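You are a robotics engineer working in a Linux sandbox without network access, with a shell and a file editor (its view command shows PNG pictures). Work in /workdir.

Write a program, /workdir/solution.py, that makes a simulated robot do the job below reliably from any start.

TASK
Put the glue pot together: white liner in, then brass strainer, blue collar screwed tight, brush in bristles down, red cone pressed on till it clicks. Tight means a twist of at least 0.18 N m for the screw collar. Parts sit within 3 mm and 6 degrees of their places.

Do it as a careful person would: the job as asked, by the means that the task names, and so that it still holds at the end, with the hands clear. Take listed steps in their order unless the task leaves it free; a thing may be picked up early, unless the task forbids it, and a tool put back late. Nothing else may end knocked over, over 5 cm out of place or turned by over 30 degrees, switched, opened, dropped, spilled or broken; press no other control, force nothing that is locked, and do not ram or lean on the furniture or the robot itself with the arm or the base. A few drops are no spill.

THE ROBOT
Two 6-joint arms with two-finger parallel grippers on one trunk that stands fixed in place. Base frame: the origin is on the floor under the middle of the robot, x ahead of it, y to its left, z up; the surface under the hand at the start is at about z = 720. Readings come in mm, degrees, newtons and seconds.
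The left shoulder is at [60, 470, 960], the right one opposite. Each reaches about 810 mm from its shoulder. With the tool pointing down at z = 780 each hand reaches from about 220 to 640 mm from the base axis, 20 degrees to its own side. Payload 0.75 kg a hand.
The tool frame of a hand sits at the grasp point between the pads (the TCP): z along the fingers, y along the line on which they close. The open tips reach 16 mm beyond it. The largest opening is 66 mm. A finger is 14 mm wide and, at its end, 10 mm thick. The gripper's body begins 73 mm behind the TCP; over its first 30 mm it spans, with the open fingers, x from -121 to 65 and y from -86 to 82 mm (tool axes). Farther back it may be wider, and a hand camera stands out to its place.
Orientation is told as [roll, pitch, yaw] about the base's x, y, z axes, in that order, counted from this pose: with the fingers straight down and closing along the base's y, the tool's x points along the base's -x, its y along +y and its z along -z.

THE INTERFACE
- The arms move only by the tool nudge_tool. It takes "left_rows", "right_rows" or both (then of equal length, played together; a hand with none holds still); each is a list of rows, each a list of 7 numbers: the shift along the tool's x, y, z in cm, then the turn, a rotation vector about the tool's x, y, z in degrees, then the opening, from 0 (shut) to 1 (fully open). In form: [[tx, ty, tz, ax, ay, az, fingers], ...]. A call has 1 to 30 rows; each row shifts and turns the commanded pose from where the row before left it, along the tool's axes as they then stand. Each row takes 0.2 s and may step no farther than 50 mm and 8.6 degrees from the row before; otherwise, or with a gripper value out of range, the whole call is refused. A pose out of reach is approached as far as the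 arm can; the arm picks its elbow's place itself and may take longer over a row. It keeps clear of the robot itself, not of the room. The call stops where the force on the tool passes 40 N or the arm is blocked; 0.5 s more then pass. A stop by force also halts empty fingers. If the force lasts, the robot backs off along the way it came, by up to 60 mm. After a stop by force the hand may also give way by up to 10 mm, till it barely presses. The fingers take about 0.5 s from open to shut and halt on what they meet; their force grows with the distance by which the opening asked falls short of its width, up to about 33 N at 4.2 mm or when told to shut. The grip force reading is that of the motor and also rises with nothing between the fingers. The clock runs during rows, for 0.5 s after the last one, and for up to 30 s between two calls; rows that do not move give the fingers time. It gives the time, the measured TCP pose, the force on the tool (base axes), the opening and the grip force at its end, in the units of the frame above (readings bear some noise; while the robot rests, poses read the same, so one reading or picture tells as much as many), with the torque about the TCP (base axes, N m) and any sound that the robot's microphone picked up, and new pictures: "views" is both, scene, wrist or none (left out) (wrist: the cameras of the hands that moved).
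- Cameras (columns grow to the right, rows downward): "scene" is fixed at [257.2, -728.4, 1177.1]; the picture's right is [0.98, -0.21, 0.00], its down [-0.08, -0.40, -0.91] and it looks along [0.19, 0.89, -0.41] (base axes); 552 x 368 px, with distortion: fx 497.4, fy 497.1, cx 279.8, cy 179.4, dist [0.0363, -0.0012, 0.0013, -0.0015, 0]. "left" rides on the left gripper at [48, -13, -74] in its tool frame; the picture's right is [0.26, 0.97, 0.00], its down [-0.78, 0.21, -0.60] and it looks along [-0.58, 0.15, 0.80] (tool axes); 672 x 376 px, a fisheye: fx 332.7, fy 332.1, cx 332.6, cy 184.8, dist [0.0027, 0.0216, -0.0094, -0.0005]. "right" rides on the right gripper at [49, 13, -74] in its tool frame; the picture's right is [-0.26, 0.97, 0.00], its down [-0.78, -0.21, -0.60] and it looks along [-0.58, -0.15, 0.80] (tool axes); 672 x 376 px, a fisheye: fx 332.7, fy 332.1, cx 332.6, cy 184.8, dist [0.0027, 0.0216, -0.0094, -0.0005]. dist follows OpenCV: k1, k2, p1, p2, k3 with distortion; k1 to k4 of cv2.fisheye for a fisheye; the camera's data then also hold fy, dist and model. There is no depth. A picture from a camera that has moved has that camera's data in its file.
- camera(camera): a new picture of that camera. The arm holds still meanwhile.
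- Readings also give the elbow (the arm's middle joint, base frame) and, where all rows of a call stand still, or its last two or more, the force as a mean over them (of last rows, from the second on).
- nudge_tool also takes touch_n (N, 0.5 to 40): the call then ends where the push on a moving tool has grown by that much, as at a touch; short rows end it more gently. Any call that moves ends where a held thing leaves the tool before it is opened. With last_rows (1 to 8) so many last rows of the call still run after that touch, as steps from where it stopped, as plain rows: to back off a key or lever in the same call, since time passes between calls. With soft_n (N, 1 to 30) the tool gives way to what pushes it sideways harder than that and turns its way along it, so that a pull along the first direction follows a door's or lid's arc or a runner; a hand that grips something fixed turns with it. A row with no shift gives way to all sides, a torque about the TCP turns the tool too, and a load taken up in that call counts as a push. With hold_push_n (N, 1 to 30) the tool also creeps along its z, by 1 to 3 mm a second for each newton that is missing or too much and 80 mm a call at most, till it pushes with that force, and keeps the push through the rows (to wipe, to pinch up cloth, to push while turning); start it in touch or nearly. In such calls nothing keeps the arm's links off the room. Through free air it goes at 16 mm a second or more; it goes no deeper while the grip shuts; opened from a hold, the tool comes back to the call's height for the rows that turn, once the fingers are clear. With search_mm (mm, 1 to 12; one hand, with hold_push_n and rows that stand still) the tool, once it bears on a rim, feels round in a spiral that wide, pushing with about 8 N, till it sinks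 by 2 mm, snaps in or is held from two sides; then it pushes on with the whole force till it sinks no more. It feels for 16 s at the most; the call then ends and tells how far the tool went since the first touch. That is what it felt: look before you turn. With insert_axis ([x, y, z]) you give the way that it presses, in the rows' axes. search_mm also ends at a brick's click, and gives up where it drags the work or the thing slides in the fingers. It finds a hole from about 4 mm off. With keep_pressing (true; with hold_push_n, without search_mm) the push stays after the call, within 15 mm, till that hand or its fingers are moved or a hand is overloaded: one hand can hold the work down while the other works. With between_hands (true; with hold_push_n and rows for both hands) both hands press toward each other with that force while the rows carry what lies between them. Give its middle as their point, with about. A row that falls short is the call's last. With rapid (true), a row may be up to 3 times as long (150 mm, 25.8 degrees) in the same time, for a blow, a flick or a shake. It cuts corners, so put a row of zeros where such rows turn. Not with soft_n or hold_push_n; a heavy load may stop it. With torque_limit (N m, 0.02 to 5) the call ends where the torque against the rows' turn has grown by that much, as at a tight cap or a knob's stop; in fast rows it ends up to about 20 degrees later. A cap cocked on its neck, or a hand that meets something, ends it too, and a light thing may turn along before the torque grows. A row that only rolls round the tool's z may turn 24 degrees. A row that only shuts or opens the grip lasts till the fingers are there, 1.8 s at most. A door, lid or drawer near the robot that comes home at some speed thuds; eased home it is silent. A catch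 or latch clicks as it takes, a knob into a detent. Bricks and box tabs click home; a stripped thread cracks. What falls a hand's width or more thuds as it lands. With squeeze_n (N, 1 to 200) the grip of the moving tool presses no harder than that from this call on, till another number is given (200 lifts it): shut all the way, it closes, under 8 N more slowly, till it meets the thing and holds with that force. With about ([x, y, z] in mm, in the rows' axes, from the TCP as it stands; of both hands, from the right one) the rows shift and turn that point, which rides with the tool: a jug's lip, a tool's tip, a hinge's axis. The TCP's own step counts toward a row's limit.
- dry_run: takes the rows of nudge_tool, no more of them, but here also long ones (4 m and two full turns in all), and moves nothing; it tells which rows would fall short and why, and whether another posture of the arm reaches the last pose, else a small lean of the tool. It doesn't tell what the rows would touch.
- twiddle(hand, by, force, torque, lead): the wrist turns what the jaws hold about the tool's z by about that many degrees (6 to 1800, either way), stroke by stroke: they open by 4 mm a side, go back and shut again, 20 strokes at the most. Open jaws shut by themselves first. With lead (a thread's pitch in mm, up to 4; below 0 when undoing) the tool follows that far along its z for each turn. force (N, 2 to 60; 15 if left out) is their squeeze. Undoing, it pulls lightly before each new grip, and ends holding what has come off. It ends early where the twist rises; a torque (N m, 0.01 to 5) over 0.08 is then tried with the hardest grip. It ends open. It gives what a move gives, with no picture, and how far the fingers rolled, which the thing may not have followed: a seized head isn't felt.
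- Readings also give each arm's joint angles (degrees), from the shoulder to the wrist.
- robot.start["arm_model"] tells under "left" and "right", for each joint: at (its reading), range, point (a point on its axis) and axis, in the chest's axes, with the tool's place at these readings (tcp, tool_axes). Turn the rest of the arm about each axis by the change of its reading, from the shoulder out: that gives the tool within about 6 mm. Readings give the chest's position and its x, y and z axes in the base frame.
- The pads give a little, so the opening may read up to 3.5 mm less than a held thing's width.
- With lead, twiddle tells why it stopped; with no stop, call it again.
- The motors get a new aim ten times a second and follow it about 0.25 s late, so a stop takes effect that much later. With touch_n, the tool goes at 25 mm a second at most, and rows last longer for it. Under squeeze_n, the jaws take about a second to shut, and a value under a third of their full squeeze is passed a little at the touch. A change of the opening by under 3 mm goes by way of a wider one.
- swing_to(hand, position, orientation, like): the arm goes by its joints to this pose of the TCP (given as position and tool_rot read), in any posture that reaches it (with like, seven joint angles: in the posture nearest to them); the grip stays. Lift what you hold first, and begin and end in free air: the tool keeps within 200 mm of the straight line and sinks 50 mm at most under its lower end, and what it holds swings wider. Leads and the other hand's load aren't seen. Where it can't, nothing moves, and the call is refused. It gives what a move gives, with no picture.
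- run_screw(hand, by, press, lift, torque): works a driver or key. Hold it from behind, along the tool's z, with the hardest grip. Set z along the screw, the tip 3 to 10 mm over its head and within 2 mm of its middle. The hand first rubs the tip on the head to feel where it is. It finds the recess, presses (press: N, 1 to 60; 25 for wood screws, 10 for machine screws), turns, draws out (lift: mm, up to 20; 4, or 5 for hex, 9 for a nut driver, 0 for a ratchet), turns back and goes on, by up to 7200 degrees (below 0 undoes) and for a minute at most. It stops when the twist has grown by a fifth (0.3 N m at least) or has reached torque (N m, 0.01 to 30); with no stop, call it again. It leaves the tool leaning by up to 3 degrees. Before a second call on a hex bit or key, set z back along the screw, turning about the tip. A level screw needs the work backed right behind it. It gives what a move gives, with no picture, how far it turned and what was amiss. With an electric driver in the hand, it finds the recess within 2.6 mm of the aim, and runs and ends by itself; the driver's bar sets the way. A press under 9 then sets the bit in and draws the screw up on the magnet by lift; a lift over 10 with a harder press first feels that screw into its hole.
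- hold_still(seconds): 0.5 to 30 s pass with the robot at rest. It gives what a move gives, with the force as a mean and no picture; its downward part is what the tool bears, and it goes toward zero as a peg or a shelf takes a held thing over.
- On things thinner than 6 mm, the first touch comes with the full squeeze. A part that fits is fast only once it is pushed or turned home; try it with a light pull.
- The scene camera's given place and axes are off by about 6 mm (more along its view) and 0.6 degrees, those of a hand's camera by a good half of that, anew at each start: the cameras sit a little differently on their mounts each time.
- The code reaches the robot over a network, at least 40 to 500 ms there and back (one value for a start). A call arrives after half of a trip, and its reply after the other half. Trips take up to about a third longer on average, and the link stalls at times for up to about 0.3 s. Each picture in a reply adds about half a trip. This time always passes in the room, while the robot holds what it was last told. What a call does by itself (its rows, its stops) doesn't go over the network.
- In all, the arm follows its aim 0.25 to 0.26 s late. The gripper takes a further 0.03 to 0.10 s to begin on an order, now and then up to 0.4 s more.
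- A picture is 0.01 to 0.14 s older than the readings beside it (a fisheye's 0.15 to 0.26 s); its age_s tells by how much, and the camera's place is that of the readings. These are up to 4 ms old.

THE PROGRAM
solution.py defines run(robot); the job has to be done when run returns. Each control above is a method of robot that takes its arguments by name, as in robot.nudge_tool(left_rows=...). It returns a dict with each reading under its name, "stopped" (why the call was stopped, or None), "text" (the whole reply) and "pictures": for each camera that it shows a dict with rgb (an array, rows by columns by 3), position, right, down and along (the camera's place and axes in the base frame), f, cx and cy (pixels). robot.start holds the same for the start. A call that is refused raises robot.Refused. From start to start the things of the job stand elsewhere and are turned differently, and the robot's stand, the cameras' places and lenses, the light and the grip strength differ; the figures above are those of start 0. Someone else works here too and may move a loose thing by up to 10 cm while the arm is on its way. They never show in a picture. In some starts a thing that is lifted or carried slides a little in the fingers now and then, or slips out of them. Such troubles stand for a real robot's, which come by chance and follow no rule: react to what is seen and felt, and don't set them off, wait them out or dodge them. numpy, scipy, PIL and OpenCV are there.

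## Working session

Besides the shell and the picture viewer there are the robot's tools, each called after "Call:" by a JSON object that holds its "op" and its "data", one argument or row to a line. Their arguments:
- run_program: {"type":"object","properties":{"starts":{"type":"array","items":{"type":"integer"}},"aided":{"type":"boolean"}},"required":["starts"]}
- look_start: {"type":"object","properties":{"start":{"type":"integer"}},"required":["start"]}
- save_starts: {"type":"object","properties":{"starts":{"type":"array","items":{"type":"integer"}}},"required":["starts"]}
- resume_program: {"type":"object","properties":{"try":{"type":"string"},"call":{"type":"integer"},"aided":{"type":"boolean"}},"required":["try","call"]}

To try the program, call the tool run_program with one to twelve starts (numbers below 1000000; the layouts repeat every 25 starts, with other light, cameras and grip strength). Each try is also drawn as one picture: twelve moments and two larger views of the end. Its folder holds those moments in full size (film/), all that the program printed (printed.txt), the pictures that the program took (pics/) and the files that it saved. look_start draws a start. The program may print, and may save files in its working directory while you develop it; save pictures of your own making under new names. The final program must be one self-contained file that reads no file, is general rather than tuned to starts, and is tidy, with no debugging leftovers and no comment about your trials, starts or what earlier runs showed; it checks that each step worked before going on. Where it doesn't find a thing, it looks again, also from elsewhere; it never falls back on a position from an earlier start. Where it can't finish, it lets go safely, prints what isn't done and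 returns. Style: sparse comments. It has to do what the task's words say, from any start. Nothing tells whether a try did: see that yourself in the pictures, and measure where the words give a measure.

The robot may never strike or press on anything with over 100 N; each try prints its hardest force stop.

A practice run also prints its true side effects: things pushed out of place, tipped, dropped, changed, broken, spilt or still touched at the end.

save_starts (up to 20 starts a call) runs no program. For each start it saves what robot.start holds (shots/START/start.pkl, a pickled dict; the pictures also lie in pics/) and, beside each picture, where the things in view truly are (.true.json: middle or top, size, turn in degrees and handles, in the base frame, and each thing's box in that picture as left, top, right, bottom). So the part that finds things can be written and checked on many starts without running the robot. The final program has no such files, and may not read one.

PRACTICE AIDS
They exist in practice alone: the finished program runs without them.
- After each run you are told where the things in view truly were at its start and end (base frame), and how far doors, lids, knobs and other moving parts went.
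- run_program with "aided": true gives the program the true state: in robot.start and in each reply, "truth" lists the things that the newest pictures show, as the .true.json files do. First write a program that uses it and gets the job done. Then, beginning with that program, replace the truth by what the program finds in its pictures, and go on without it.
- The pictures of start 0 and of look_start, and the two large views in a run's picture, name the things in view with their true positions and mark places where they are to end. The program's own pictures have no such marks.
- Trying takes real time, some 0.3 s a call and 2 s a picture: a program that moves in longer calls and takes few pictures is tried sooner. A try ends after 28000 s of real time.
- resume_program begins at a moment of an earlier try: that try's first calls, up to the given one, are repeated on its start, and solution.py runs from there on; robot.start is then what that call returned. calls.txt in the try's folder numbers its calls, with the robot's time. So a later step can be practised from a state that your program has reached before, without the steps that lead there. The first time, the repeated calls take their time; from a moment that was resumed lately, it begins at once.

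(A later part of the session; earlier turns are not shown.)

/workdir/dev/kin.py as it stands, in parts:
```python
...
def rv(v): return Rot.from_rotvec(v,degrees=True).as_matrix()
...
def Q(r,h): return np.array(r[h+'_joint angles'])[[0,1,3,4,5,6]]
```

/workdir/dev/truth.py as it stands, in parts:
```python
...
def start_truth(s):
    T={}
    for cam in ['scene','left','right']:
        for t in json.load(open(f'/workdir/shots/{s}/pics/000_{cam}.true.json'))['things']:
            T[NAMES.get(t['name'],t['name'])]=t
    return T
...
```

Call:
{"op": "run_program", "data": {
  "starts": [0],
  "aided": true
}}

```text
start 0: the program ran to its end; ended at 101 s after 58 calls; force stops 0; side effects: none; picture: runs/005_start0/film.png
truly, at the start (base frame, mm): glue pot middle [457.0, -91.0, 759.0], turned -86.0 degrees; liner middle [526.0, 185.0, 755.0], turned -6.0 degrees; strainer middle [539.0, 60.0, 755.0], turned -27.0 degrees; pot brush middle [414.0, 47.0, 777.0], turned 87.0 degrees; screw collar middle [444.0, -239.0, 740.0], turned 71.0 degrees; cone cap middle [533.0, -221.0, 748.0], turned 46.0 degrees; brush holder middle [592.0, -60.0, 749.0], turned -90.0 degrees; gluer switch middle [682.0, 205.0, 831.0], turned to -45.0 degrees (shut -45.0, open 45.0); belt switch middle [682.0, 262.0, 831.0], turned to -45.0 degrees (shut -45.0, open 45.0); belt speed dial middle [682.0, 319.0, 831.0], turned to -45.0 degrees (shut -45.0, open 45.0)
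truly, at the end (base frame, mm): glue pot middle [457.0, -91.0, 759.0], turned -86.0 degrees; liner middle [526.0, 185.0, 755.0], turned -6.0 degrees; strainer middle [539.0, 60.0, 755.0], turned -27.0 degrees; pot brush middle [414.0, 47.0, 777.0], turned 87.0 degrees; screw collar middle [444.0, -239.0, 740.0], turned 71.0 degrees; cone cap middle [533.0, -221.0, 748.0], turned 46.0 degrees; brush holder middle [592.0, -60.0, 749.0], turned -90.0 degrees; belt speed dial middle [682.0, 319.0, 831.0], turned to -45.0 degrees (shut -45.0, open 45.0); heater switch middle [682.0, 376.0, 831.0], turned to -45.0 degrees (shut -45.0, open 45.0); belt switch middle [682.0, 262.0, 831.0], turned to -45.0 degrees (shut -45.0, open 45.0); temperature dial middle [682.0, 433.0, 831.0], turned to 0.0 degrees (shut -45.0, open 45.0); gluer switch middle [682.0, 205.0, 831.0], turned to -45.0 degrees (shut -45.0, open 45.0)
truly, parts that move: gluer switch turns from -45 (shut) to 45 (open) degrees: -45 at the start, -45 to -45 on the way, -45 at the end; belt switch turns from -45 (shut) to 45 (open) degrees: -45 at the start, -45 to -45 on the way, -45 at the end; belt speed dial turns from -45 (shut) to 45 (open) degrees: -45 at the start, -45 to -45 on the way, -45 at the end; heater switch turns from -45 (shut) to 45 (open) degrees: -45 at the start, -45 to -45 on the way, -45 at the end; temperature dial turns from -45 (shut) to 45 (open) degrees: 0 at the start, 0 to 0 on the way, 0 at the end
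0.0 24.4 None []
time: 81.7
left_position: [330.4, 329.3, 1017.3]
left_tool_rot: [-0.4, 0.7, -0.1]
left_wrist_force: [2.9, -2.6, 0.1]
left_mean force: [3.27, -1.96, -0.39]
left_wrist_torque: [-0.01, -0.07, -0.02]
left_opening: 65.9
left_finger_force: 0.1
left_joint angles: [27.0, -9.3, 0.0, 108.6, 0.7, 81.2, 26.8]
left_elbow: [70.4, 465.5, 1266.7]
right_position: [465.0, -221.3, 792.7]
right_tool_rot: [-3.9, -9.2, 55.2]
right_wrist_force: [-8.1, -4.5, 0.7]
right_mean force: [-6.05, -3.47, 1.58]
right_wrist_torque: [0.1, -0.2, 0.0]
right_opening: 0.0
right_finger_force: 24.8
right_joint angles: [31.5, 32.3, 0.0, 97.6, 0.1, 40.1, -23.5]
right_elbow: [239.4, -361.3, 1183.2]
chest position: [0.1, 0.2, 960.1]
chest axes: [[1.0, 0.0, 0.0], [0.0, 1.0, 0.0], [0.0, 0.0, 1.0]]
 t=83.6 cmd [457. -91. 790.] err [   4.2 -132.5    2.4] rot [ 3.9 -7.8 11.2] F [-0.3 -1.1 -2.3] op 0.0 25.2 None []
[{'name': 'glue pot', 'centre': [457.0, -91.0, 759.0], 'size': [118.0, 118.0, 78.0], 'yaw': -86.0, 'tilt': 0, 'foot_top_z': [720.0, 798.0]}]
 t=85.5 cmd [457. -91. 802.] err [   3.  -133.4   -2. ] rot [ 3.8 -7.4 11.2] F [ 3.4  2.3 -4.2] op 0.0 25.0 None []
[{'name': 'glue pot', 'centre': [457.0, -91.0, 759.0], 'size': [118.0, 118.0, 78.0], 'yaw': -86.0, 'tilt': 0, 'foot_top_z': [720.0, 798.0]}]
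 t=87.5 cmd [457. -91. 814.] err [   2.6 -133.6    0.2] rot [ 3.9 -7.8 11.2] F [ 6.8  4.2 -3.9] op 0.0 24.2 None []
[{'name': 'glue pot', 'centre': [457.0, -91.0, 759.0], 'size': [118.0, 118.0, 78.0], 'yaw': -86.0, 'tilt': 0, 'foot_top_z': [720.0, 798.0]}]
 t=89.4 cmd [457. -91. 826.] err [   0.9 -134.9    0. ] rot [ 3.8 -7.7 11.2] F [ 5.7  4.  -3.5] op 0.0 25.3 None []
[{'name': 'glue pot', 'centre': [457.0, -91.0, 759.0], 'size': [118.0, 118.0, 78.0], 'yaw': -86.0, 'tilt': 0, 'foot_top_z': [720.0, 798.0]}]
 t=91.4 cmd [457. -91. 814.] err [   4.  -133.1   12.4] rot [ 4.3 -8.7 11.2] F [1.2 0.9 1.9] op 0.0 24.8 None []
 t=93.2 cmd [457. -91. 802.] err [   5.4 -132.2   15.9] rot [ 4.3 -8.8 11.2] F [-3.5 -2.   2.6] op 0.0 25.0 None []
 t=95.1 cmd [457. -91. 790.] err [   6.6 -131.5   15.7] rot [ 4.4 -8.7 11.2] F [-4.9 -3.2  2.2] op 0.0 25.0 None []
 t=97.0 cmd [457. -91. 778.] err [   7.9 -130.9   14.9] rot [ 4.4 -8.9 11.2] F [-4.4 -2.8  2. ] op 0.0 24.9 None []
 t=99.0 cmd [457. -91. 778.] err [   7.9 -130.9   14.9] rot [ 4.4 -8.7 11.2] F [-0.6 -1.2  0.5] op 65.7 0.2 None []
 t=100.7 cmd [457. -91. 878.] err [  -6.8 -139.6   -4.6] rot [ 3.9 -7.8 11.2] F [ 2.3  2.1 -3.9] op 65.7 0.0 None []
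```

```bash
cd /workdir; head -48 runs/005_start0/printed.txt | cut -c1-330 | grep -v "^up"; python3 - <<'E'
import pickle,cv2,numpy as np
L=pickle.load(open('runs/005_start0/log.pkl','rb'))
ims=[l['r']['pictures'][l['h']]['rgb'][:,:,::-1] for l in L if l['h'] in (l['r'].get('pictures') or {})]
print(len(ims))
cv2.imwrite('dev/a.png',np.vstack([np.hstack(ims[i*3:i*3+3]) for i in range(4)]))
E
```

```text
park t=2.4 cmd [ 330.  330. 1020.] err [ 0.5 -2.2 -2.9] rot [0.1 0.6 0.1] F [ 4.9 -3.3  2.6] op 65.9 0.0 None []
over t=5.3 cmd [ 396.9 -267.4  900. ] err [0.7 1.9 0.3] rot [0.1 0.4 0.2] F [4.6 3.5 1. ] op 65.9 0.0 None []
screw collar t=7.3 cmd [ 396.9 -267.4  775. ] err [2.  2.  3.4] rot [ 0.5 -0.6  0. ] F [-0.3  0.3  3.3] op 65.9 0.0 None []
over t=10.4 cmd [ 392.6 -269.9  900. ] err [ 0.7  1.7 -4.1] rot [-0.2  0.7 -0.1] F [ 5.4  3.8 -1.6] op 65.9 0.2 None []
screw collar t=12.7 cmd [ 392.6 -269.9  770. ] err [-1.1  3.1  2.5] rot [ 0.2 -0.   0. ] F [-3.4 -2.9  5.1] op 65.9 0.0 None []
over t=15.6 cmd [ 508.  -264.3  900. ] err [-116.5   -6.1   -6.2] rot [  3.1  -2.8 -29. ] F [-0.7 -1.1 -5.4] op 65.9 0.1 None ["right hand out of reach, approached as far as the arm can: row 1 (row 1: the arm can't take that pose from this posture; short by 22.0 mm and 6.0 degrees)"]
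cone cap t=17.6 cmd [ 508.  -264.3  785. ] err [-106.6   -0.3    3.9] rot [  3.9  -3.4 -29. ] F [-3.  -3.3  5.5] op 65.9 0.1 None []
over t=20.2 cmd [ 395.9 -113.2  900. ] err [  -4.8 -154.3   -9.8] rot [ 4.1 -7.9 11. ] F [-1.3  0.8 -6.4] op 65.9 0.1 None ["right hand out of reach, approached as far as the arm can: row 1 (row 1: the arm can't take that pose from this posture; short by 20.0 mm and 5.0 degrees)"]
glue pot t=22.1 cmd [ 395.9 -113.2  805. ] err [  11.3 -142.5    2. ] rot [ 4.5 -9.1 11.1] F [-3.7 -3.6  5.4] op 65.9 0.0 None []
over t=25.1 cmd [ 400.6 -111.5  900. ] err [  -5.7 -151.1    1.8] rot [ 4.7 -9.6 11.3] F [-5.8 -3.4  0.1] op 65.9 0.0 None []
glue pot t=26.8 cmd [ 400.6 -111.5  830. ] err [   9.2 -142.7    7.7] rot [ 4.8 -9.8 11.2] F [1.5 1.7 3.6] op 65.9 0.1 None []
over t=29.6 cmd [ 391.9 -153.1  900. ] err [   6.7 -149.1   -8.5] rot [ 4.4 -8.6 11. ] F [ 6.4  2.5 -2.4] op 65.9 0.0 None []
glue pot t=31.0 cmd [ 391.9 -153.1  850. ] err [  15.9 -146.8    1.3] rot [ 5.  -9.8 11. ] F [ 1.3 -1.8  2.2] op 65.9 0.0 None []
 t=32.4 cmd [ 391.9 -153.1  920. ] err [  -0.7 -154.4  -14.6] rot [ 4.5 -7.7 11.1] F [-0.1  0.2 -5. ] op 65.9 0.1 None []
park t=34.4 cmd [ 360. -300. 1000.] err [  18.5 -161.9  -26.4] rot [ 5.2 -8.2 11.5] F [-2.3  0.8 -4. ] op 65.9 0.0 None []
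over t=38.0 cmd [479.1 213.7 900. ] err [-4.4 -1.2  3.1] rot [-0.7  0.1  0.1] F [-2.5  2.   2.8] op 65.9 0.1 None []
liner t=40.1 cmd [479.1 213.7 785. ] err [-0.7 -5.5  7. ] rot [-0.8 -0.3 -0. ] F [-0.4 -1.1  2.8] op 65.9 0.1 None []
over t=43.1 cmd [500.4 200.7 900. ] err [-3.8 -1.1  3.2] rot [-1.  0.  0.] F [-6.8  3.8  0.3] op 65.9 0.1 None []
liner t=44.9 cmd [500.4 200.7 815. ] err [ 2.7 -2.7  7.8] rot [-0.8 -0.4  0.3] F [ 1.8 -1.3  2.3] op 65.9 0.1 None []
over t=48.6 cmd [375.5  93.  900. ] err [ 1.8  1.6 -9.4] rot [0.8 1.2 0.2] F [ 4.7 -5.7 -2.9] op 65.9 0.1 None []
pot brush t=50.5 cmd [375.5  93.  800. ] err [ 0.5 -4.1  8.4] rot [-0.5 -0.4  0.1] F [ 1.8 -1.3  3.3] op 65.9 0.1 None []
over t=53.6 cmd [388.3  77.7 900. ] err [-1.8  1.   6. ] rot [-0.5 -0.4 -0. ] F [-5.6  6.  -1.3] op 65.9 0.1 None []
pot brush t=55.3 cmd [388.3  77.7 835. ] err [ 0.8 -2.7 10.6] rot [-0.9 -0.4  0.2] F [ 0.6 -1.1  1.5] op 65.9 0.1 None []
over t=58.3 cmd [487.3  78.8 900. ] err [-5.9  0.1  3.9] rot [-0.4  0.6 -0.1] F [-4.6  6.8  1. ] op 65.9 0.2 None []
strainer t=60.2 cmd [487.3  78.8 800. ] err [ 0.7 -3.9  7.7] rot [-1.  -0.4  0.1] F [-0.5 -1.3  1.9] op 65.9 0.1 None []
over t=63.2 cmd [523.8  73.  900. ] err [-2.6  0.4  3.5] rot [-0.1 -0.3  0.1] F [-8.4  7.2 -0.4] op 65.9 0.0 None []
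strainer t=64.9 cmd [523.8  73.  825. ] err [ 0.6 -2.   6.5] rot [-0.5 -0.5  0.1] F [ 2.6 -1.4  1.8] op 65.9 0.0 None []
 t=66.4 cmd [523.8  73.  920. ] err [ -5.9   2.  -23.4] rot [ 1.3  1.9 -0.1] F [-0.2 -0.6 -4.5] op 65.9 0.1 None []
park t=70.0 cmd [ 330.  330. 1020.] err [ 2.2 -1.7 -2.6] rot [-0.5  0.4 -0.2] F [ 6.4 -4.1  1.1] op 65.9 0.0 None []
over t=73.7 cmd [457. -91. 900.] err [ -11.8 -144.7   12.3] rot [ 4.7 -8.9 10.7] F [-6.8 -4.3  0.1] op 65.9 0.1 None []
glue pot t=75.4 cmd [457. -91. 840.] err [   1.6 -134.9   18.2] rot [ 5.  -9.6 10.8] F [1.5 1.6 3.2] op 65.9 0.1 None []
 t=76.5 cmd [457. -91. 810.] err [   5.  -132.7   17.6] rot [ 4.9 -9.4 10.9] F [ 0.3 -1.   3.4] op 65.9 0.1 None []
 t=78.1 cmd [457. -91. 778.] err [   6.7 -131.9   14.2] rot [ 4.5 -8.7 10.9] F [-6.7 -4.1  2. ] op 65.9 0.1 None []
 t=79.8 cmd [457. -91. 778.] err [   7.7 -130.5   14.4] rot [ 4.5 -9.1 11.2] F [-4.5 -2.   3.3] op 0.0 24.4 None []
time: 81.7
17
```

View /workdir/dev/a.png

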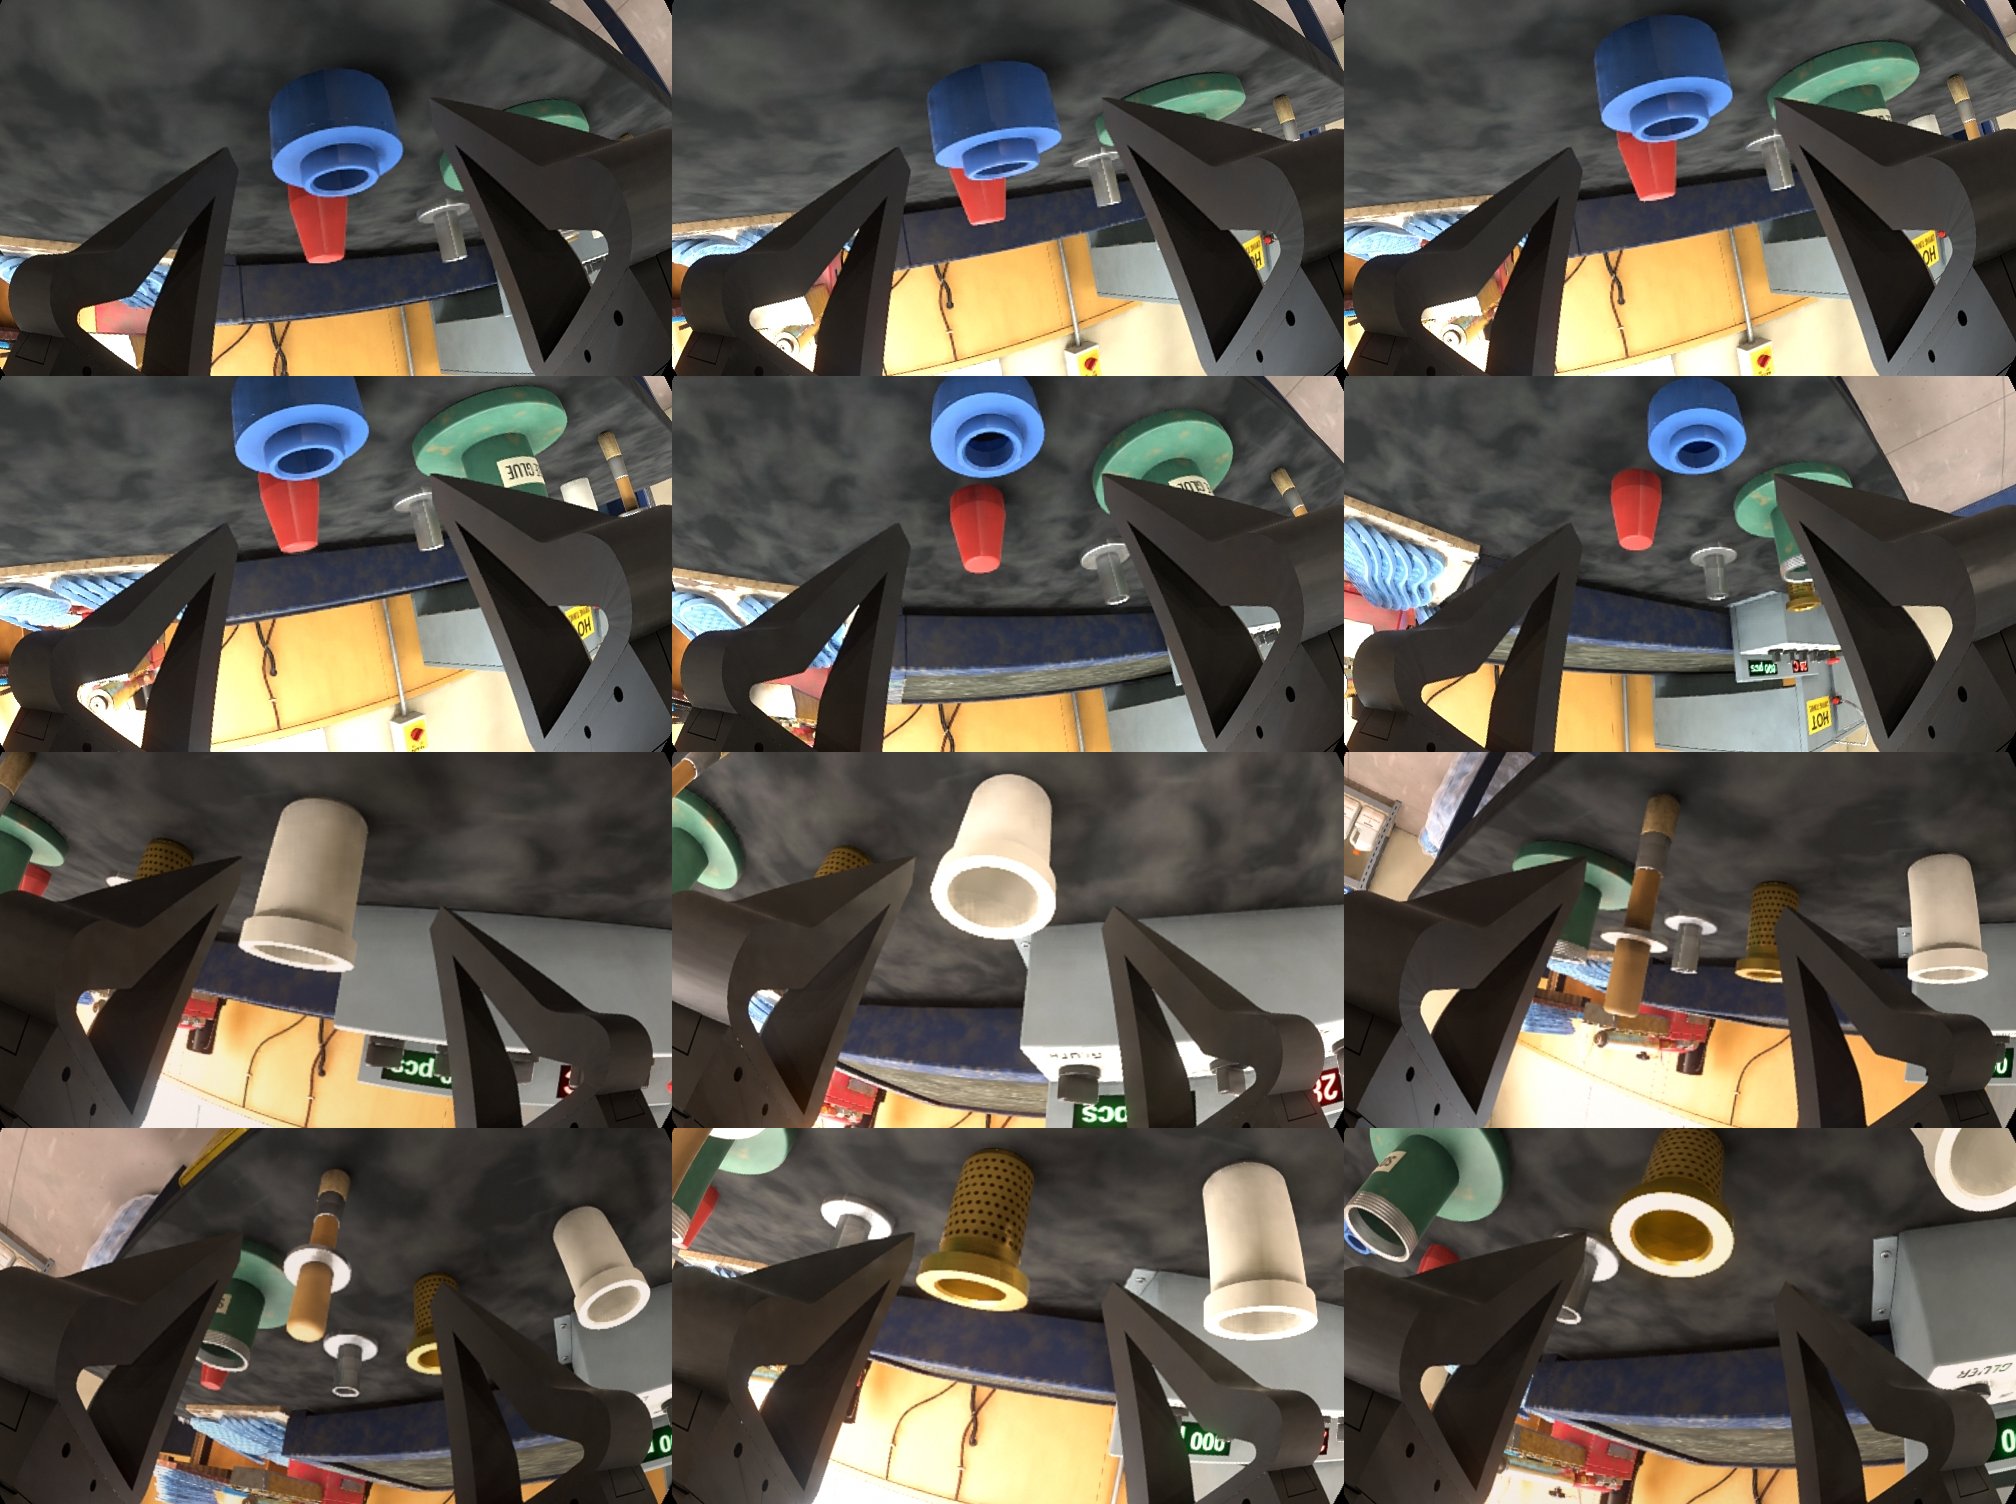

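```bash
cd /workdir/dev; python3 - <<'E'
import pickle,cv2,numpy as np
L=pickle.load(open('../runs/005_start0/log.pkl','rb'))
ims=[l['r']['pictures'][l['h']]['rgb'][:,:,::-1] for l in L if l['h'] in (l['r'].get('pictures') or {})]
L=pickle.load(open('../runs/004_start0/log.pkl','rb'))
im4=[l['r']['pictures'][l['h']]['rgb'][:,:,::-1] for l in L if l['h'] in (l['r'].get('pictures') or {})]
def crop(im,x,y,w=170,h=240,s=3):
    c=im[y:y+h,x:x+w]; c=np.clip(255*(c/255.)**0.7,0,255).astype(np.uint8)
    return cv2.resize(c,None,fx=s,fy=s,interpolation=cv2.INTER_CUBIC)[::-1,::-1]
a=np.hstack([crop(ims[0],250,40),crop(ims[6],220,10),crop(ims[10],220,0),crop(ims[8],230,35)])
b=np.hstack([crop(im4[6],270,30),crop(ims[11],0,0),crop(im4[0],490,0),crop(ims[9],240,10)])
cv2.imwrite('a.png',np.vstack([a,b]))
E
```

```text
(no output)
```

View /workdir/dev/a.png

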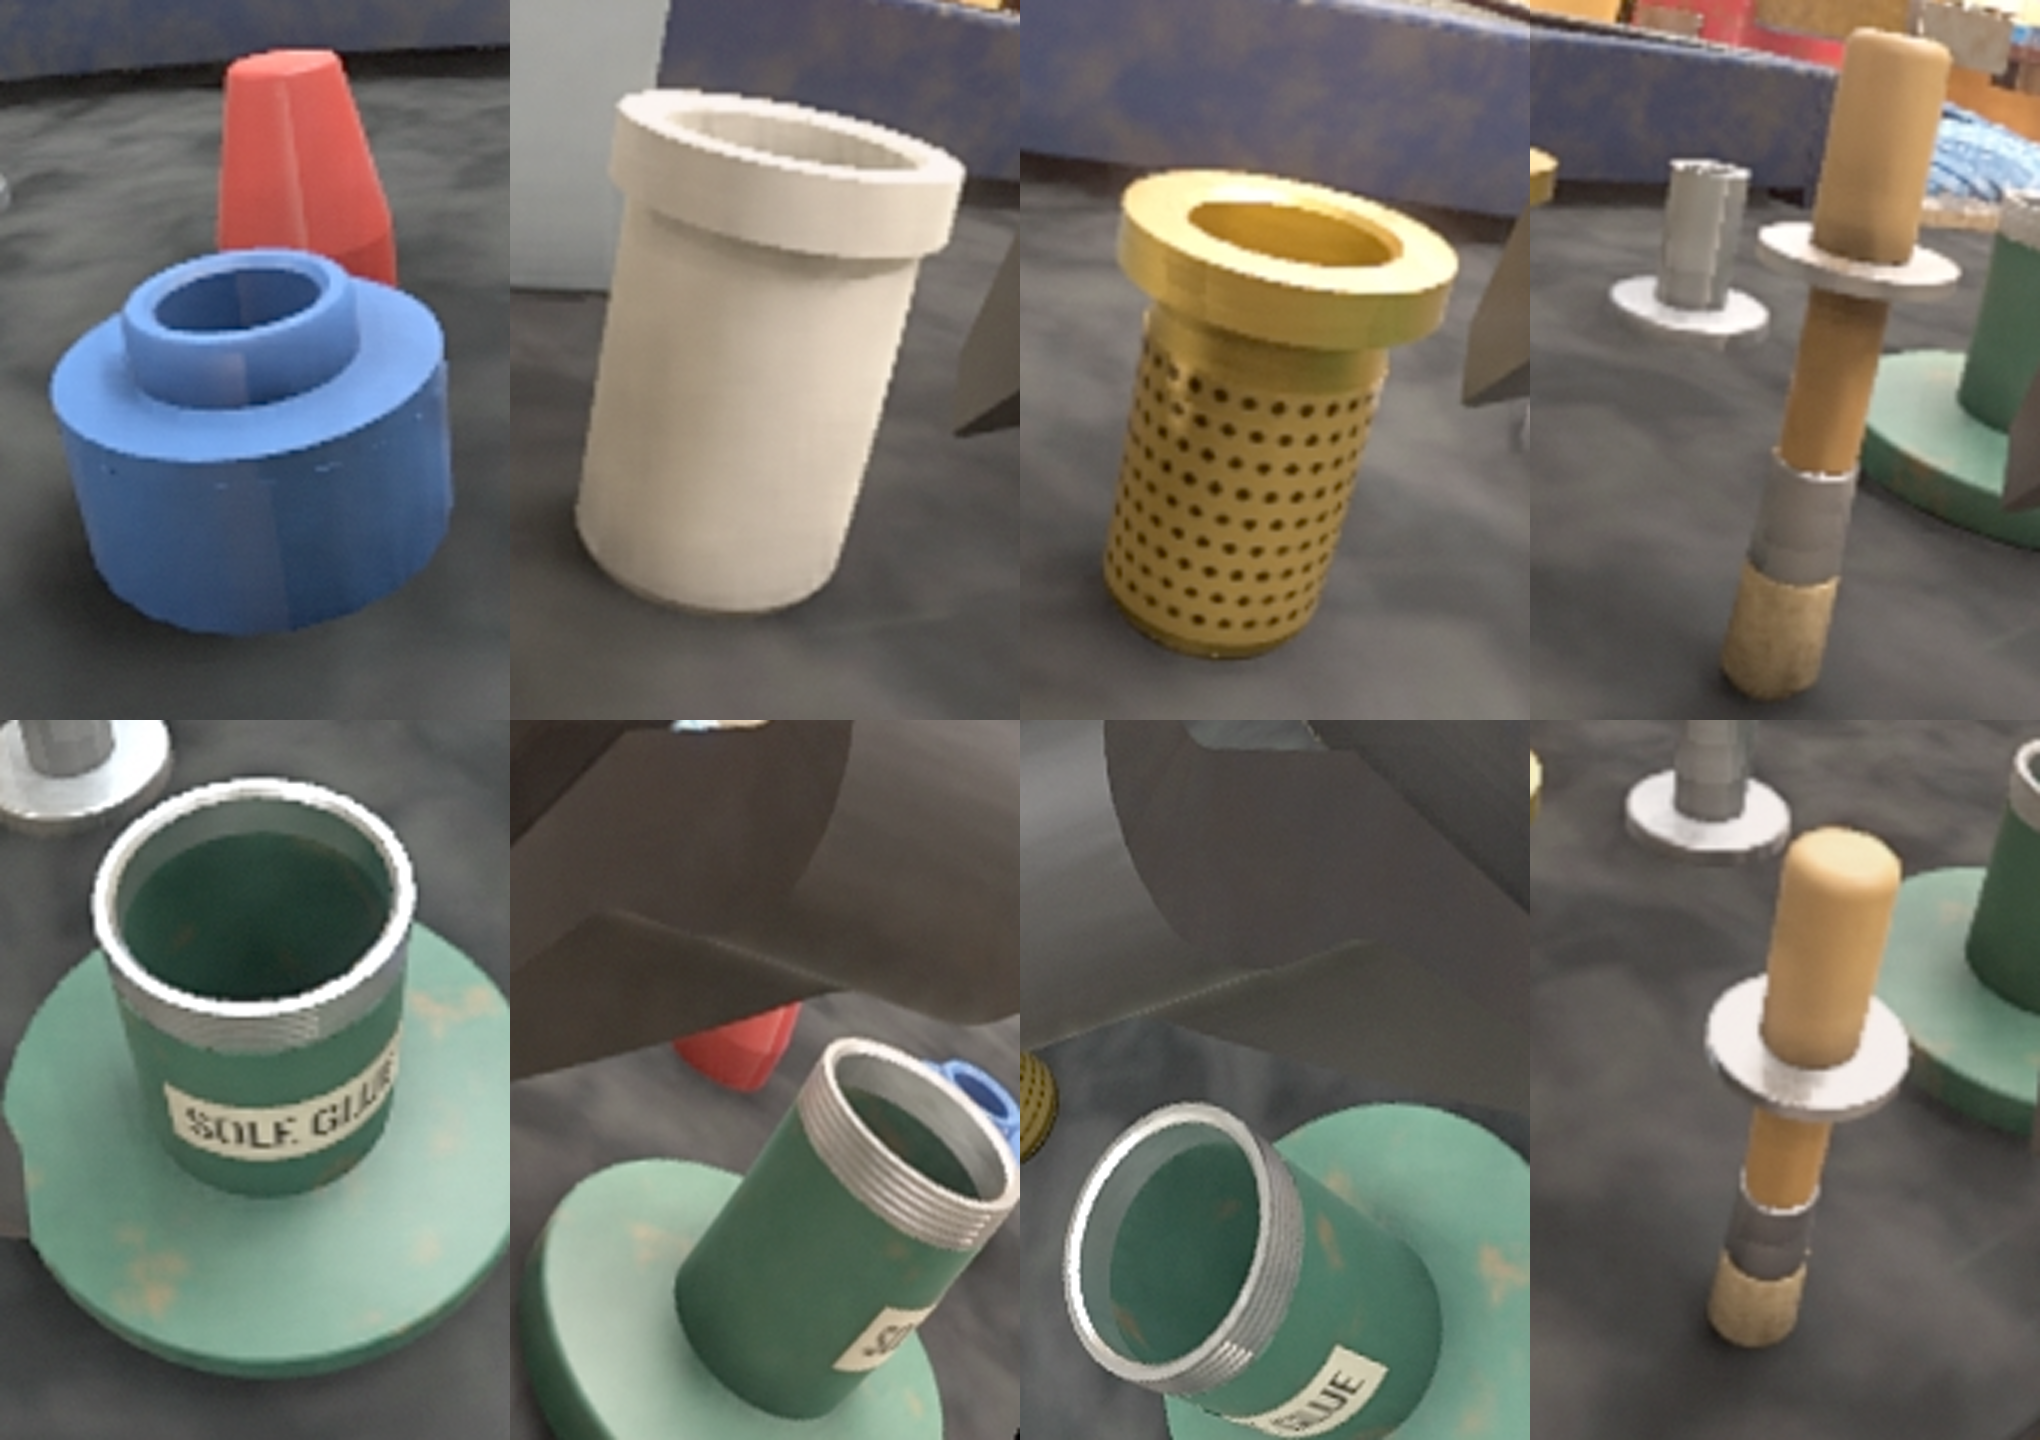

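```bash
cd /workdir/dev; cat > vis0.py <<'E'
import numpy as np,cv2
from kin import *
# (r, z, edge?)
PROF={
'pot':[(0,0,0),(59,0,1),(59,10,1),(26,10,1),(26,66,1),(26,78,1),(23,78,1),(23,10,0),(0,10,0)],
'liner':[(0,0,0),(21.5,1,1),(21.5,60,0),(25.5,60,1),(25.5,71,1),(19.5,71,1),(19.5,3,0),(0,3,0)],
'strainer':[(0,0,0),(18,1,1),(18,62,0),(25,62,1),(25,70,1),(15.5,70,1),(15.5,3,0),(0,3,0)],
'collar':[(0,0,0),(29.5,0,1),(29.5,30,1),(17,30,1),(17,40,1),(12.5,40,1),(12.5,3,0),(0,3,0)],
'cone':[(0,0,0),(20,0,1),(21,16,0),(12,57,1),(0,57,0)],
'brush':[(0,0,0),(8,1,1),(8,21,0),(7.5,21,0),(7.5,40,0),(7,40,0),(7,74,0),(15.5,74,1),(15.5,76,1),(8,76,1),(8,111,0),(6,114,1),(0,114,0)],
'holder':[(0,0,0),(30,0,0),(30,6,1),(13,6,1),(13,58,1),(10,58,1),(10,6,0),(0,6,0)]}
PROF={k:np.array(v,float) for k,v in PROF.items()}
class View:
    def __init__(s,pic):
        s.pic=pic;s.rgb=pic['rgb'];s.o=np.array(pic['position'],float)
        s.A=Rot.from_matrix(np.array([pic['right'],pic['down'],pic['along']])).as_matrix()
        s.f=np.array([pic['f'],pic['fy']]);s.c=np.array([pic['cx'],pic['cy']]);s.k=np.array(pic['dist']);s.fish=pic['model']=='fisheye'
        s.img=cv2.GaussianBlur(s.rgb.astype(np.float32),(0,0),0.7);s.o0=s.o.copy();s.A0=s.A.copy()
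    def px(s,P,o=None,A=None):
        X=(P-(s.o if o is None else o))@(s.A if A is None else A).T;k=s.k
        if s.fish:
            r=np.hypot(X[...,0],X[...,1])+1e-9;t=np.arctan2(r,X[...,2]);t2=t*t
            return X[...,:2]*(t*(1+t2*(k[0]+t2*(k[1]+t2*(k[2]+t2*k[3]))))/r)[...,None]*s.f+s.c
        z=np.maximum(X[...,2],1);x=X[...,0]/z;y=X[...,1]/z;r2=x*x+y*y;g=1+r2*(k[0]+r2*(k[1]+r2*k[4]))
        return np.stack([x*g+2*k[2]*x*y+k[3]*(r2+2*x*x),y*g+k[2]*(r2+2*y*y)+2*k[3]*x*y],-1)*s.f+s.c
    def sample(s,uv,img=None):
        return cv2.remap(s.img if img is None else img,uv[...,0].astype(np.float32),uv[...,1].astype(np.float32),cv2.INTER_LINEAR,borderMode=cv2.BORDER_REPLICATE)
def blocked(prof,c,P,o):
    # rays from P to o against an upright part
    p=P-c;d=o-P;L=np.linalg.norm(d,axis=1,keepdims=True);d=d/L
    r0,z0,r1,z1=prof[:-1,0],prof[:-1,1],prof[1:,0],prof[1:,1];hit=np.zeros(len(P),bool);eps=0.8
    for a,b,cc,e in zip(r0,z0,r1,z1):
        if abs(e-b)<1e-3:
            t=(b-p[:,2])/d[:,2];r=np.hypot(p[:,0]+t*d[:,0],p[:,1]+t*d[:,1])
            hit|=(t>eps)&(r>min(a,cc))&(r<max(a,cc))
        else:
            k=(cc-a)/(e-b);ra=a+k*(p[:,2]-b)-0.15
            A=d[:,0]**2+d[:,1]**2-(k*d[:,2])**2;B=p[:,0]*d[:,0]+p[:,1]*d[:,1]-ra*k*d[:,2];C=p[:,0]**2+p[:,1]**2-ra**2
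            D=B*B-A*C;ok=D>0;sq=np.sqrt(np.abs(D))
            for t in((-B+sq)/A,(-B-sq)/A):
                z=p[:,2]+t*d[:,2];hit|=ok&(t>eps)&(z>min(b,e))&(z<max(b,e))
    return hit
def edges(prof,c,o,f):
    # rows: i, j, w, phi, kind
    out=[];e=o-c;dist=np.linalg.norm(e-[0,0,40]);step=3*dist/f
    for i,(r,z,use) in enumerate(prof):
        if use:
            n=max(12,int(2*np.pi*r/step));out+=[(i,i,0,p,0) for p in np.arange(n)*2*np.pi/n]
        if i+1<len(prof) and prof[i+1,1]-z>4:
            k=(prof[i+1,0]-r)/(prof[i+1,1]-z);q=(r+k*(e[2]-z))/np.hypot(e[0],e[1])
            if abs(q)<1:
                n=max(1,int((prof[i+1,1]-z)/step*0.8))
                for sg in(-1,1): out+=[(i,i+1,(w+.5)/n,np.arctan2(e[1],e[0])+sg*np.arccos(q),1) for w in range(n)]
    return np.array(out)
def pts(prof,c,E):
    i=E[:,0].astype(int);j=E[:,1].astype(int);rz=prof[i,:2]*(1-E[:,2:3])+prof[j,:2]*E[:,2:3]
    return c+np.c_[rz[:,0]*np.cos(E[:,3]),rz[:,0]*np.sin(E[:,3]),rz[:,1]]
def visible(v,W,name,prof=PROF):
    c=W[name];E=edges(prof[name],c,v.o,v.f[0]);P=pts(prof[name],c,E)
    ok=np.ones(len(P),bool)
    for n in W: ok&=~blocked(prof[n],W[n],P,v.o)
    uv=v.px(P);h,w=v.rgb.shape[:2];ok&=(uv[:,0]>3)&(uv[:,0]<w-4)&(uv[:,1]>3)&(uv[:,1]<h-4)&((P-v.o)@v.A[2]>10)
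    if getattr(v,'mask',None) is not None:
        q=np.clip(uv.round().astype(int),0,[w-1,h-1]);ok&=~v.mask[q[:,1],q[:,0]]
    E2=E.copy();E2[:,3]+=0.01*(E[:,4]==0);E2[:,2]+=0.01*(E[:,4]==1)
    t=v.px(pts(prof[name],c,E2))-uv;t/=np.linalg.norm(t,axis=1,keepdims=True)+1e-12
    return E[ok],P[ok],uv[ok],np.c_[t[:,1],-t[:,0]][ok]
def search(v,uv,n,L):
    ts=np.arange(-L-1,L+1.01,0.5);t=np.c_[-n[:,1],n[:,0]]
    S=sum(v.sample(uv[:,None]+n[:,None]*ts[None,:,None]+k*t[:,None]) for k in(-1,0,1))/3
    G=np.linalg.norm(S[:,2:]-S[:,:-2],axis=2);x=ts[1:-1]
    pk=(G[:,1:-1]>=G[:,2:])&(G[:,1:-1]>=G[:,:-2]);sc=pk*np.minimum(G[:,1:-1],25+0.1*G[:,1:-1])*np.exp(-0.5*(x[1:-1]/(0.6*L))**2)
    k=sc.argmax(1)+1;I=np.arange(len(k));a,b,c=G[I,k-1],G[I,k],G[I,k+1]
    return x[k]+0.25*(a-c)/np.minimum(a-2*b+c,-1e-6),b*(sc.max(1)>0)
def draw(v,W,prof=PROF,s=2):
    im=cv2.resize(v.rgb[:,:,::-1],None,fx=s,fy=s,interpolation=cv2.INTER_CUBIC)
    for n in W:
        for p in visible(v,W,n,prof)[2]: im[int((p[1]+.5)*s),int((p[0]+.5)*s)]=(255,0,255);cv2.circle(im,(int((p[0]+.5)*s*16-8),int((p[1]+.5)*s*16-8)),12,(255,0,255),-1,cv2.LINE_AA,4)
    return im
E
cat > cal0.py <<'E'
from vis0 import *; from truth import *
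from scipy.optimize import least_squares
np.set_printoptions(suppress=True,precision=2,linewidth=200)
T=start_truth(0);W={n:np.array([*T[n]['centre'][:2],720.]) for n in PROF}
V=[]
for run in['004','005']:
    for l in pickle.load(open(f'../runs/{run}_start0/log.pkl','rb')):
        if l['h'] in(l['r'].get('pictures') or {}) and l['r'][l['h']+'_opening']>60:
            v=View(l['r']['pictures'][l['h']]);v.h=l['h'];v.r=l['r'];V.append(v)
poly={'right':[[(228,145),(240,172),(215,376),(0,376),(0,250),(70,252)],[(428,96),(672,125),(672,376),(520,376),(435,135)]],'left':[[(243,102),(240,135),(140,376),(0,376),(0,140)],[(441,152),(672,270),(672,376),(445,376),(428,175)]]}
for v in V:
    m=np.zeros((376,672),np.uint8);cv2.fillPoly(m,[np.array(p) for p in poly[v.h]],1);v.mask=cv2.dilate(m,np.ones((7,7)))>0
def gather(v,L,prof=PROF):
    out=[]
    for n in W:
        E,P,uv,nn=visible(v,W,n,prof)
        if len(E)<5:continue
        d,g=search(v,uv,nn,L);ok=g>6
        out.append((n,E[ok],P[ok],(uv+nn*d[:,None])[ok],nn[ok]))
    return out
def fitcam(v):
    best=None
    vis=[visible(v,W,n) for n in W];P=np.vstack([a[1] for a in vis]);nn=np.vstack([a[3] for a in vis])
    gx=cv2.Sobel(cv2.GaussianBlur(v.img,(0,0),1.5),-1,1,0)/8;gy=cv2.Sobel(cv2.GaussianBlur(v.img,(0,0),1.5),-1,0,1)/8
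    for a in np.arange(-8,8.1,.5):
        for b in np.arange(-8,8.1,.5):
            A=rv([a,b,0])@v.A;uv=v.px(P,A=A)[None];sc=np.minimum(np.linalg.norm(v.sample(uv,gx)[0]*nn[:,:1]+v.sample(uv,gy)[0]*nn[:,1:],axis=1),12).mean()
            if best is None or sc>best[0]:best=(sc,A)
    v.A=best[1]
    for L in(12,10,8,6,5,4,3,3,2):
        G=gather(v,L);P,m,nn=[np.vstack([g[i] for g in G]) for i in(2,3,4)]
        x=least_squares(lambda x:((v.px(P,v.o+x[:3],rv(x[3:])@v.A)-m)*nn).sum(1),np.zeros(6),loss='cauchy',f_scale=L/4)
        v.o=v.o+x.x[:3];v.A=rv(x.x[3:])@v.A
    return np.median(np.abs(x.fun)),len(P)
if __name__=='__main__':
    for i,v in enumerate(V):
        q=fitcam(v);print(i,v.h[0],np.round(q,2),'dpos',v.o-v.o0,'drot',Rot.from_matrix(v.A.T@v.A0).as_rotvec(degrees=True),'q',Q(v.r,v.h).round())
    pickle.dump([(v.o,v.A) for v in V],open('poses0.pkl','wb'))
    cv2.imwrite('a.png',np.vstack([np.hstack([draw(V[i],W)[:560,100:1100] for i in r]) for r in[(6,14),(22,24)]]))
E
time python3 cal0.py
```

```text
0 r [  0.58 729.  ] dpos [-1.68  6.66  1.4 ] drot [-1.63 -0.44 -0.05] q [31. 26. 93.  0. 60. 31.]
1 r [  0.47 700.  ] dpos [-4.18  5.12 -0.44] drot [-1.32 -1.25  0.12] q [31. 32. 95.  0. 52. 31.]
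2 r [  0.35 246.  ] dpos [-4.24  2.22 -2.27] drot [-0.6  -1.4   0.41] q [28. 41. 62.  0. 76. 28.]
3 r [  0.22 226.  ] dpos [-2.91  1.88 -1.82] drot [-0.48 -1.08  0.65] q [28. 46. 65.  0. 69. 28.]
4 r [  0.41 925.  ] dpos [-2.25  4.41  1.41] drot [-0.75 -0.54 -0.24] q [44. 44. 53.  0. 82. 44.]
5 r [  0.54 935.  ] dpos [-3.04  4.31  1.02] drot [-0.77 -0.61 -0.09] q [44. 47. 58.  0. 74. 44.]
6 r [  0.57 941.  ] dpos [-4.68  5.41 -2.15] drot [-1.28 -1.27  0.06] q [48. 38. 75.  0. 66. 48.]
7 r [  0.56 879.  ] dpos [-3.04  5.12  1.11] drot [-0.97 -0.65 -0.25] q [41. 55. 39.  0. 86. 41.]
8 l [  0.42 516.  ] dpos [-3.29  1.65  5.45] drot [-1.31  1.27 -0.83] q [31. 43. 57.  1. 79. 31.]
9 l [  0.43 519.  ] dpos [-2.96  1.65  4.9 ] drot [-1.16  1.27 -0.61] q [31. 47. 60.  1. 73. 31.]
10 l [  0.43 491.  ] dpos [-1.76  2.75  7.1 ] drot [-1.51  1.21 -1.34] q [36. 62. 25.  1. 95. 36.]
11 l [  0.61 416.  ] dpos [-1.29  2.77  4.74] drot [-1.35  1.59 -1.28] q [36. 63. 34.  1. 85. 36.]
12 l [  0.72 768.  ] dpos [-4.7   4.69  2.49] drot [-1.32  0.96 -0.99] q [46. 34. 69.  0. 79. 46.]
13 l [  0.75 780.  ] dpos [-4.3   4.34  2.51] drot [-1.12  0.82 -0.86] q [46. 35. 74.  0. 70. 46.]
14 r [  0.46 620.  ] dpos [-4.27  3.82 -0.23] drot [-0.2  -0.65  0.37] q [ 31.  21. 133.   0.  -5.   0.]
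15 r [  0.34 660.  ] dpos [-4.77  4.42 -0.56] drot [ 0.14 -0.34  0.47] q [ 32.  25. 142.   0. -32.   0.]
16 r [  0.49 732.  ] dpos [-5.06  4.86 -0.66] drot [-0.55 -0.75  0.45] q [ 31.  22. 141.  -1. -28.   1.]
17 r [  0.6 744. ] dpos [-5.01  4.69 -1.65] drot [-0.52 -1.    0.53] q [ 32.  19. 139.   1. -23.  -0.]
18 r [  0.47 731.  ] dpos [-5.19  4.37 -1.31] drot [-0.83 -1.29  0.3 ] q [ 32.  12. 126.  -0.  16.   0.]
19 r [  0.54 707.  ] dpos [-4.8   2.76 -0.37] drot [-0.5  -0.78  0.23] q [ 19.   8. 131.  46.  20. -78.]
20 l [  0.47 463.  ] dpos [-2.54  7.42 -0.14] drot [1.27 1.07 1.57] q [ 32.  29. 117.   0.  -7.   0.]
21 l [  0.42 401.  ] dpos [-2.98  4.47  1.75] drot [-0.34  1.56  0.05] q [32. 31. 95.  0. 33. -0.]
22 l [  0.76 797.  ] dpos [ 0.85  9.49 -3.71] drot [0.91 0.18 1.07] q [ 50.  27. 117.   4.  -4.  -3.]
23 l [  0.69 739.  ] dpos [-3.19  7.71 -3.32] drot [ 0.    0.54 -0.26] q [50. 28. 96.  0. 36.  0.]
24 l [  0.43 755.  ] dpos [ 1.04  7.33 -0.03] drot [0.61 1.42 1.13] q [ 49.  39.  91. -57.  21.  78.]
25 l [  0.66 720.  ] dpos [-1.06  7.58  0.33] drot [-0.57  1.53 -0.39] q [41. 44. 70. -0. 40.  0.]
26 r [  0.5 594. ] dpos [-4.85  2.7   0.27] drot [-0.9  -1.44  0.37] q [ 31.  24.  98.   0.  48. -24.]
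27 r [  0.47 606.  ] dpos [-5.82  4.19  4.87] drot [-1.35 -1.69  0.32] q [ 31.  28.  98.   0.  44. -24.]
28 r [  0.48 665.  ] dpos [-3.37  0.75  3.15] drot [ 0.04 -0.39  0.18] q [ 31.  32.  98.   0.  40. -24.]
29 r [  0.46 648.  ] dpos [-2.92  0.74  0.58] drot [ 0.05 -0.25  0.2 ] q [ 32.  32.  98.   0.  40. -24.]
real	0m49.693s
user	0m41.005s
sys	0m5.449s
```

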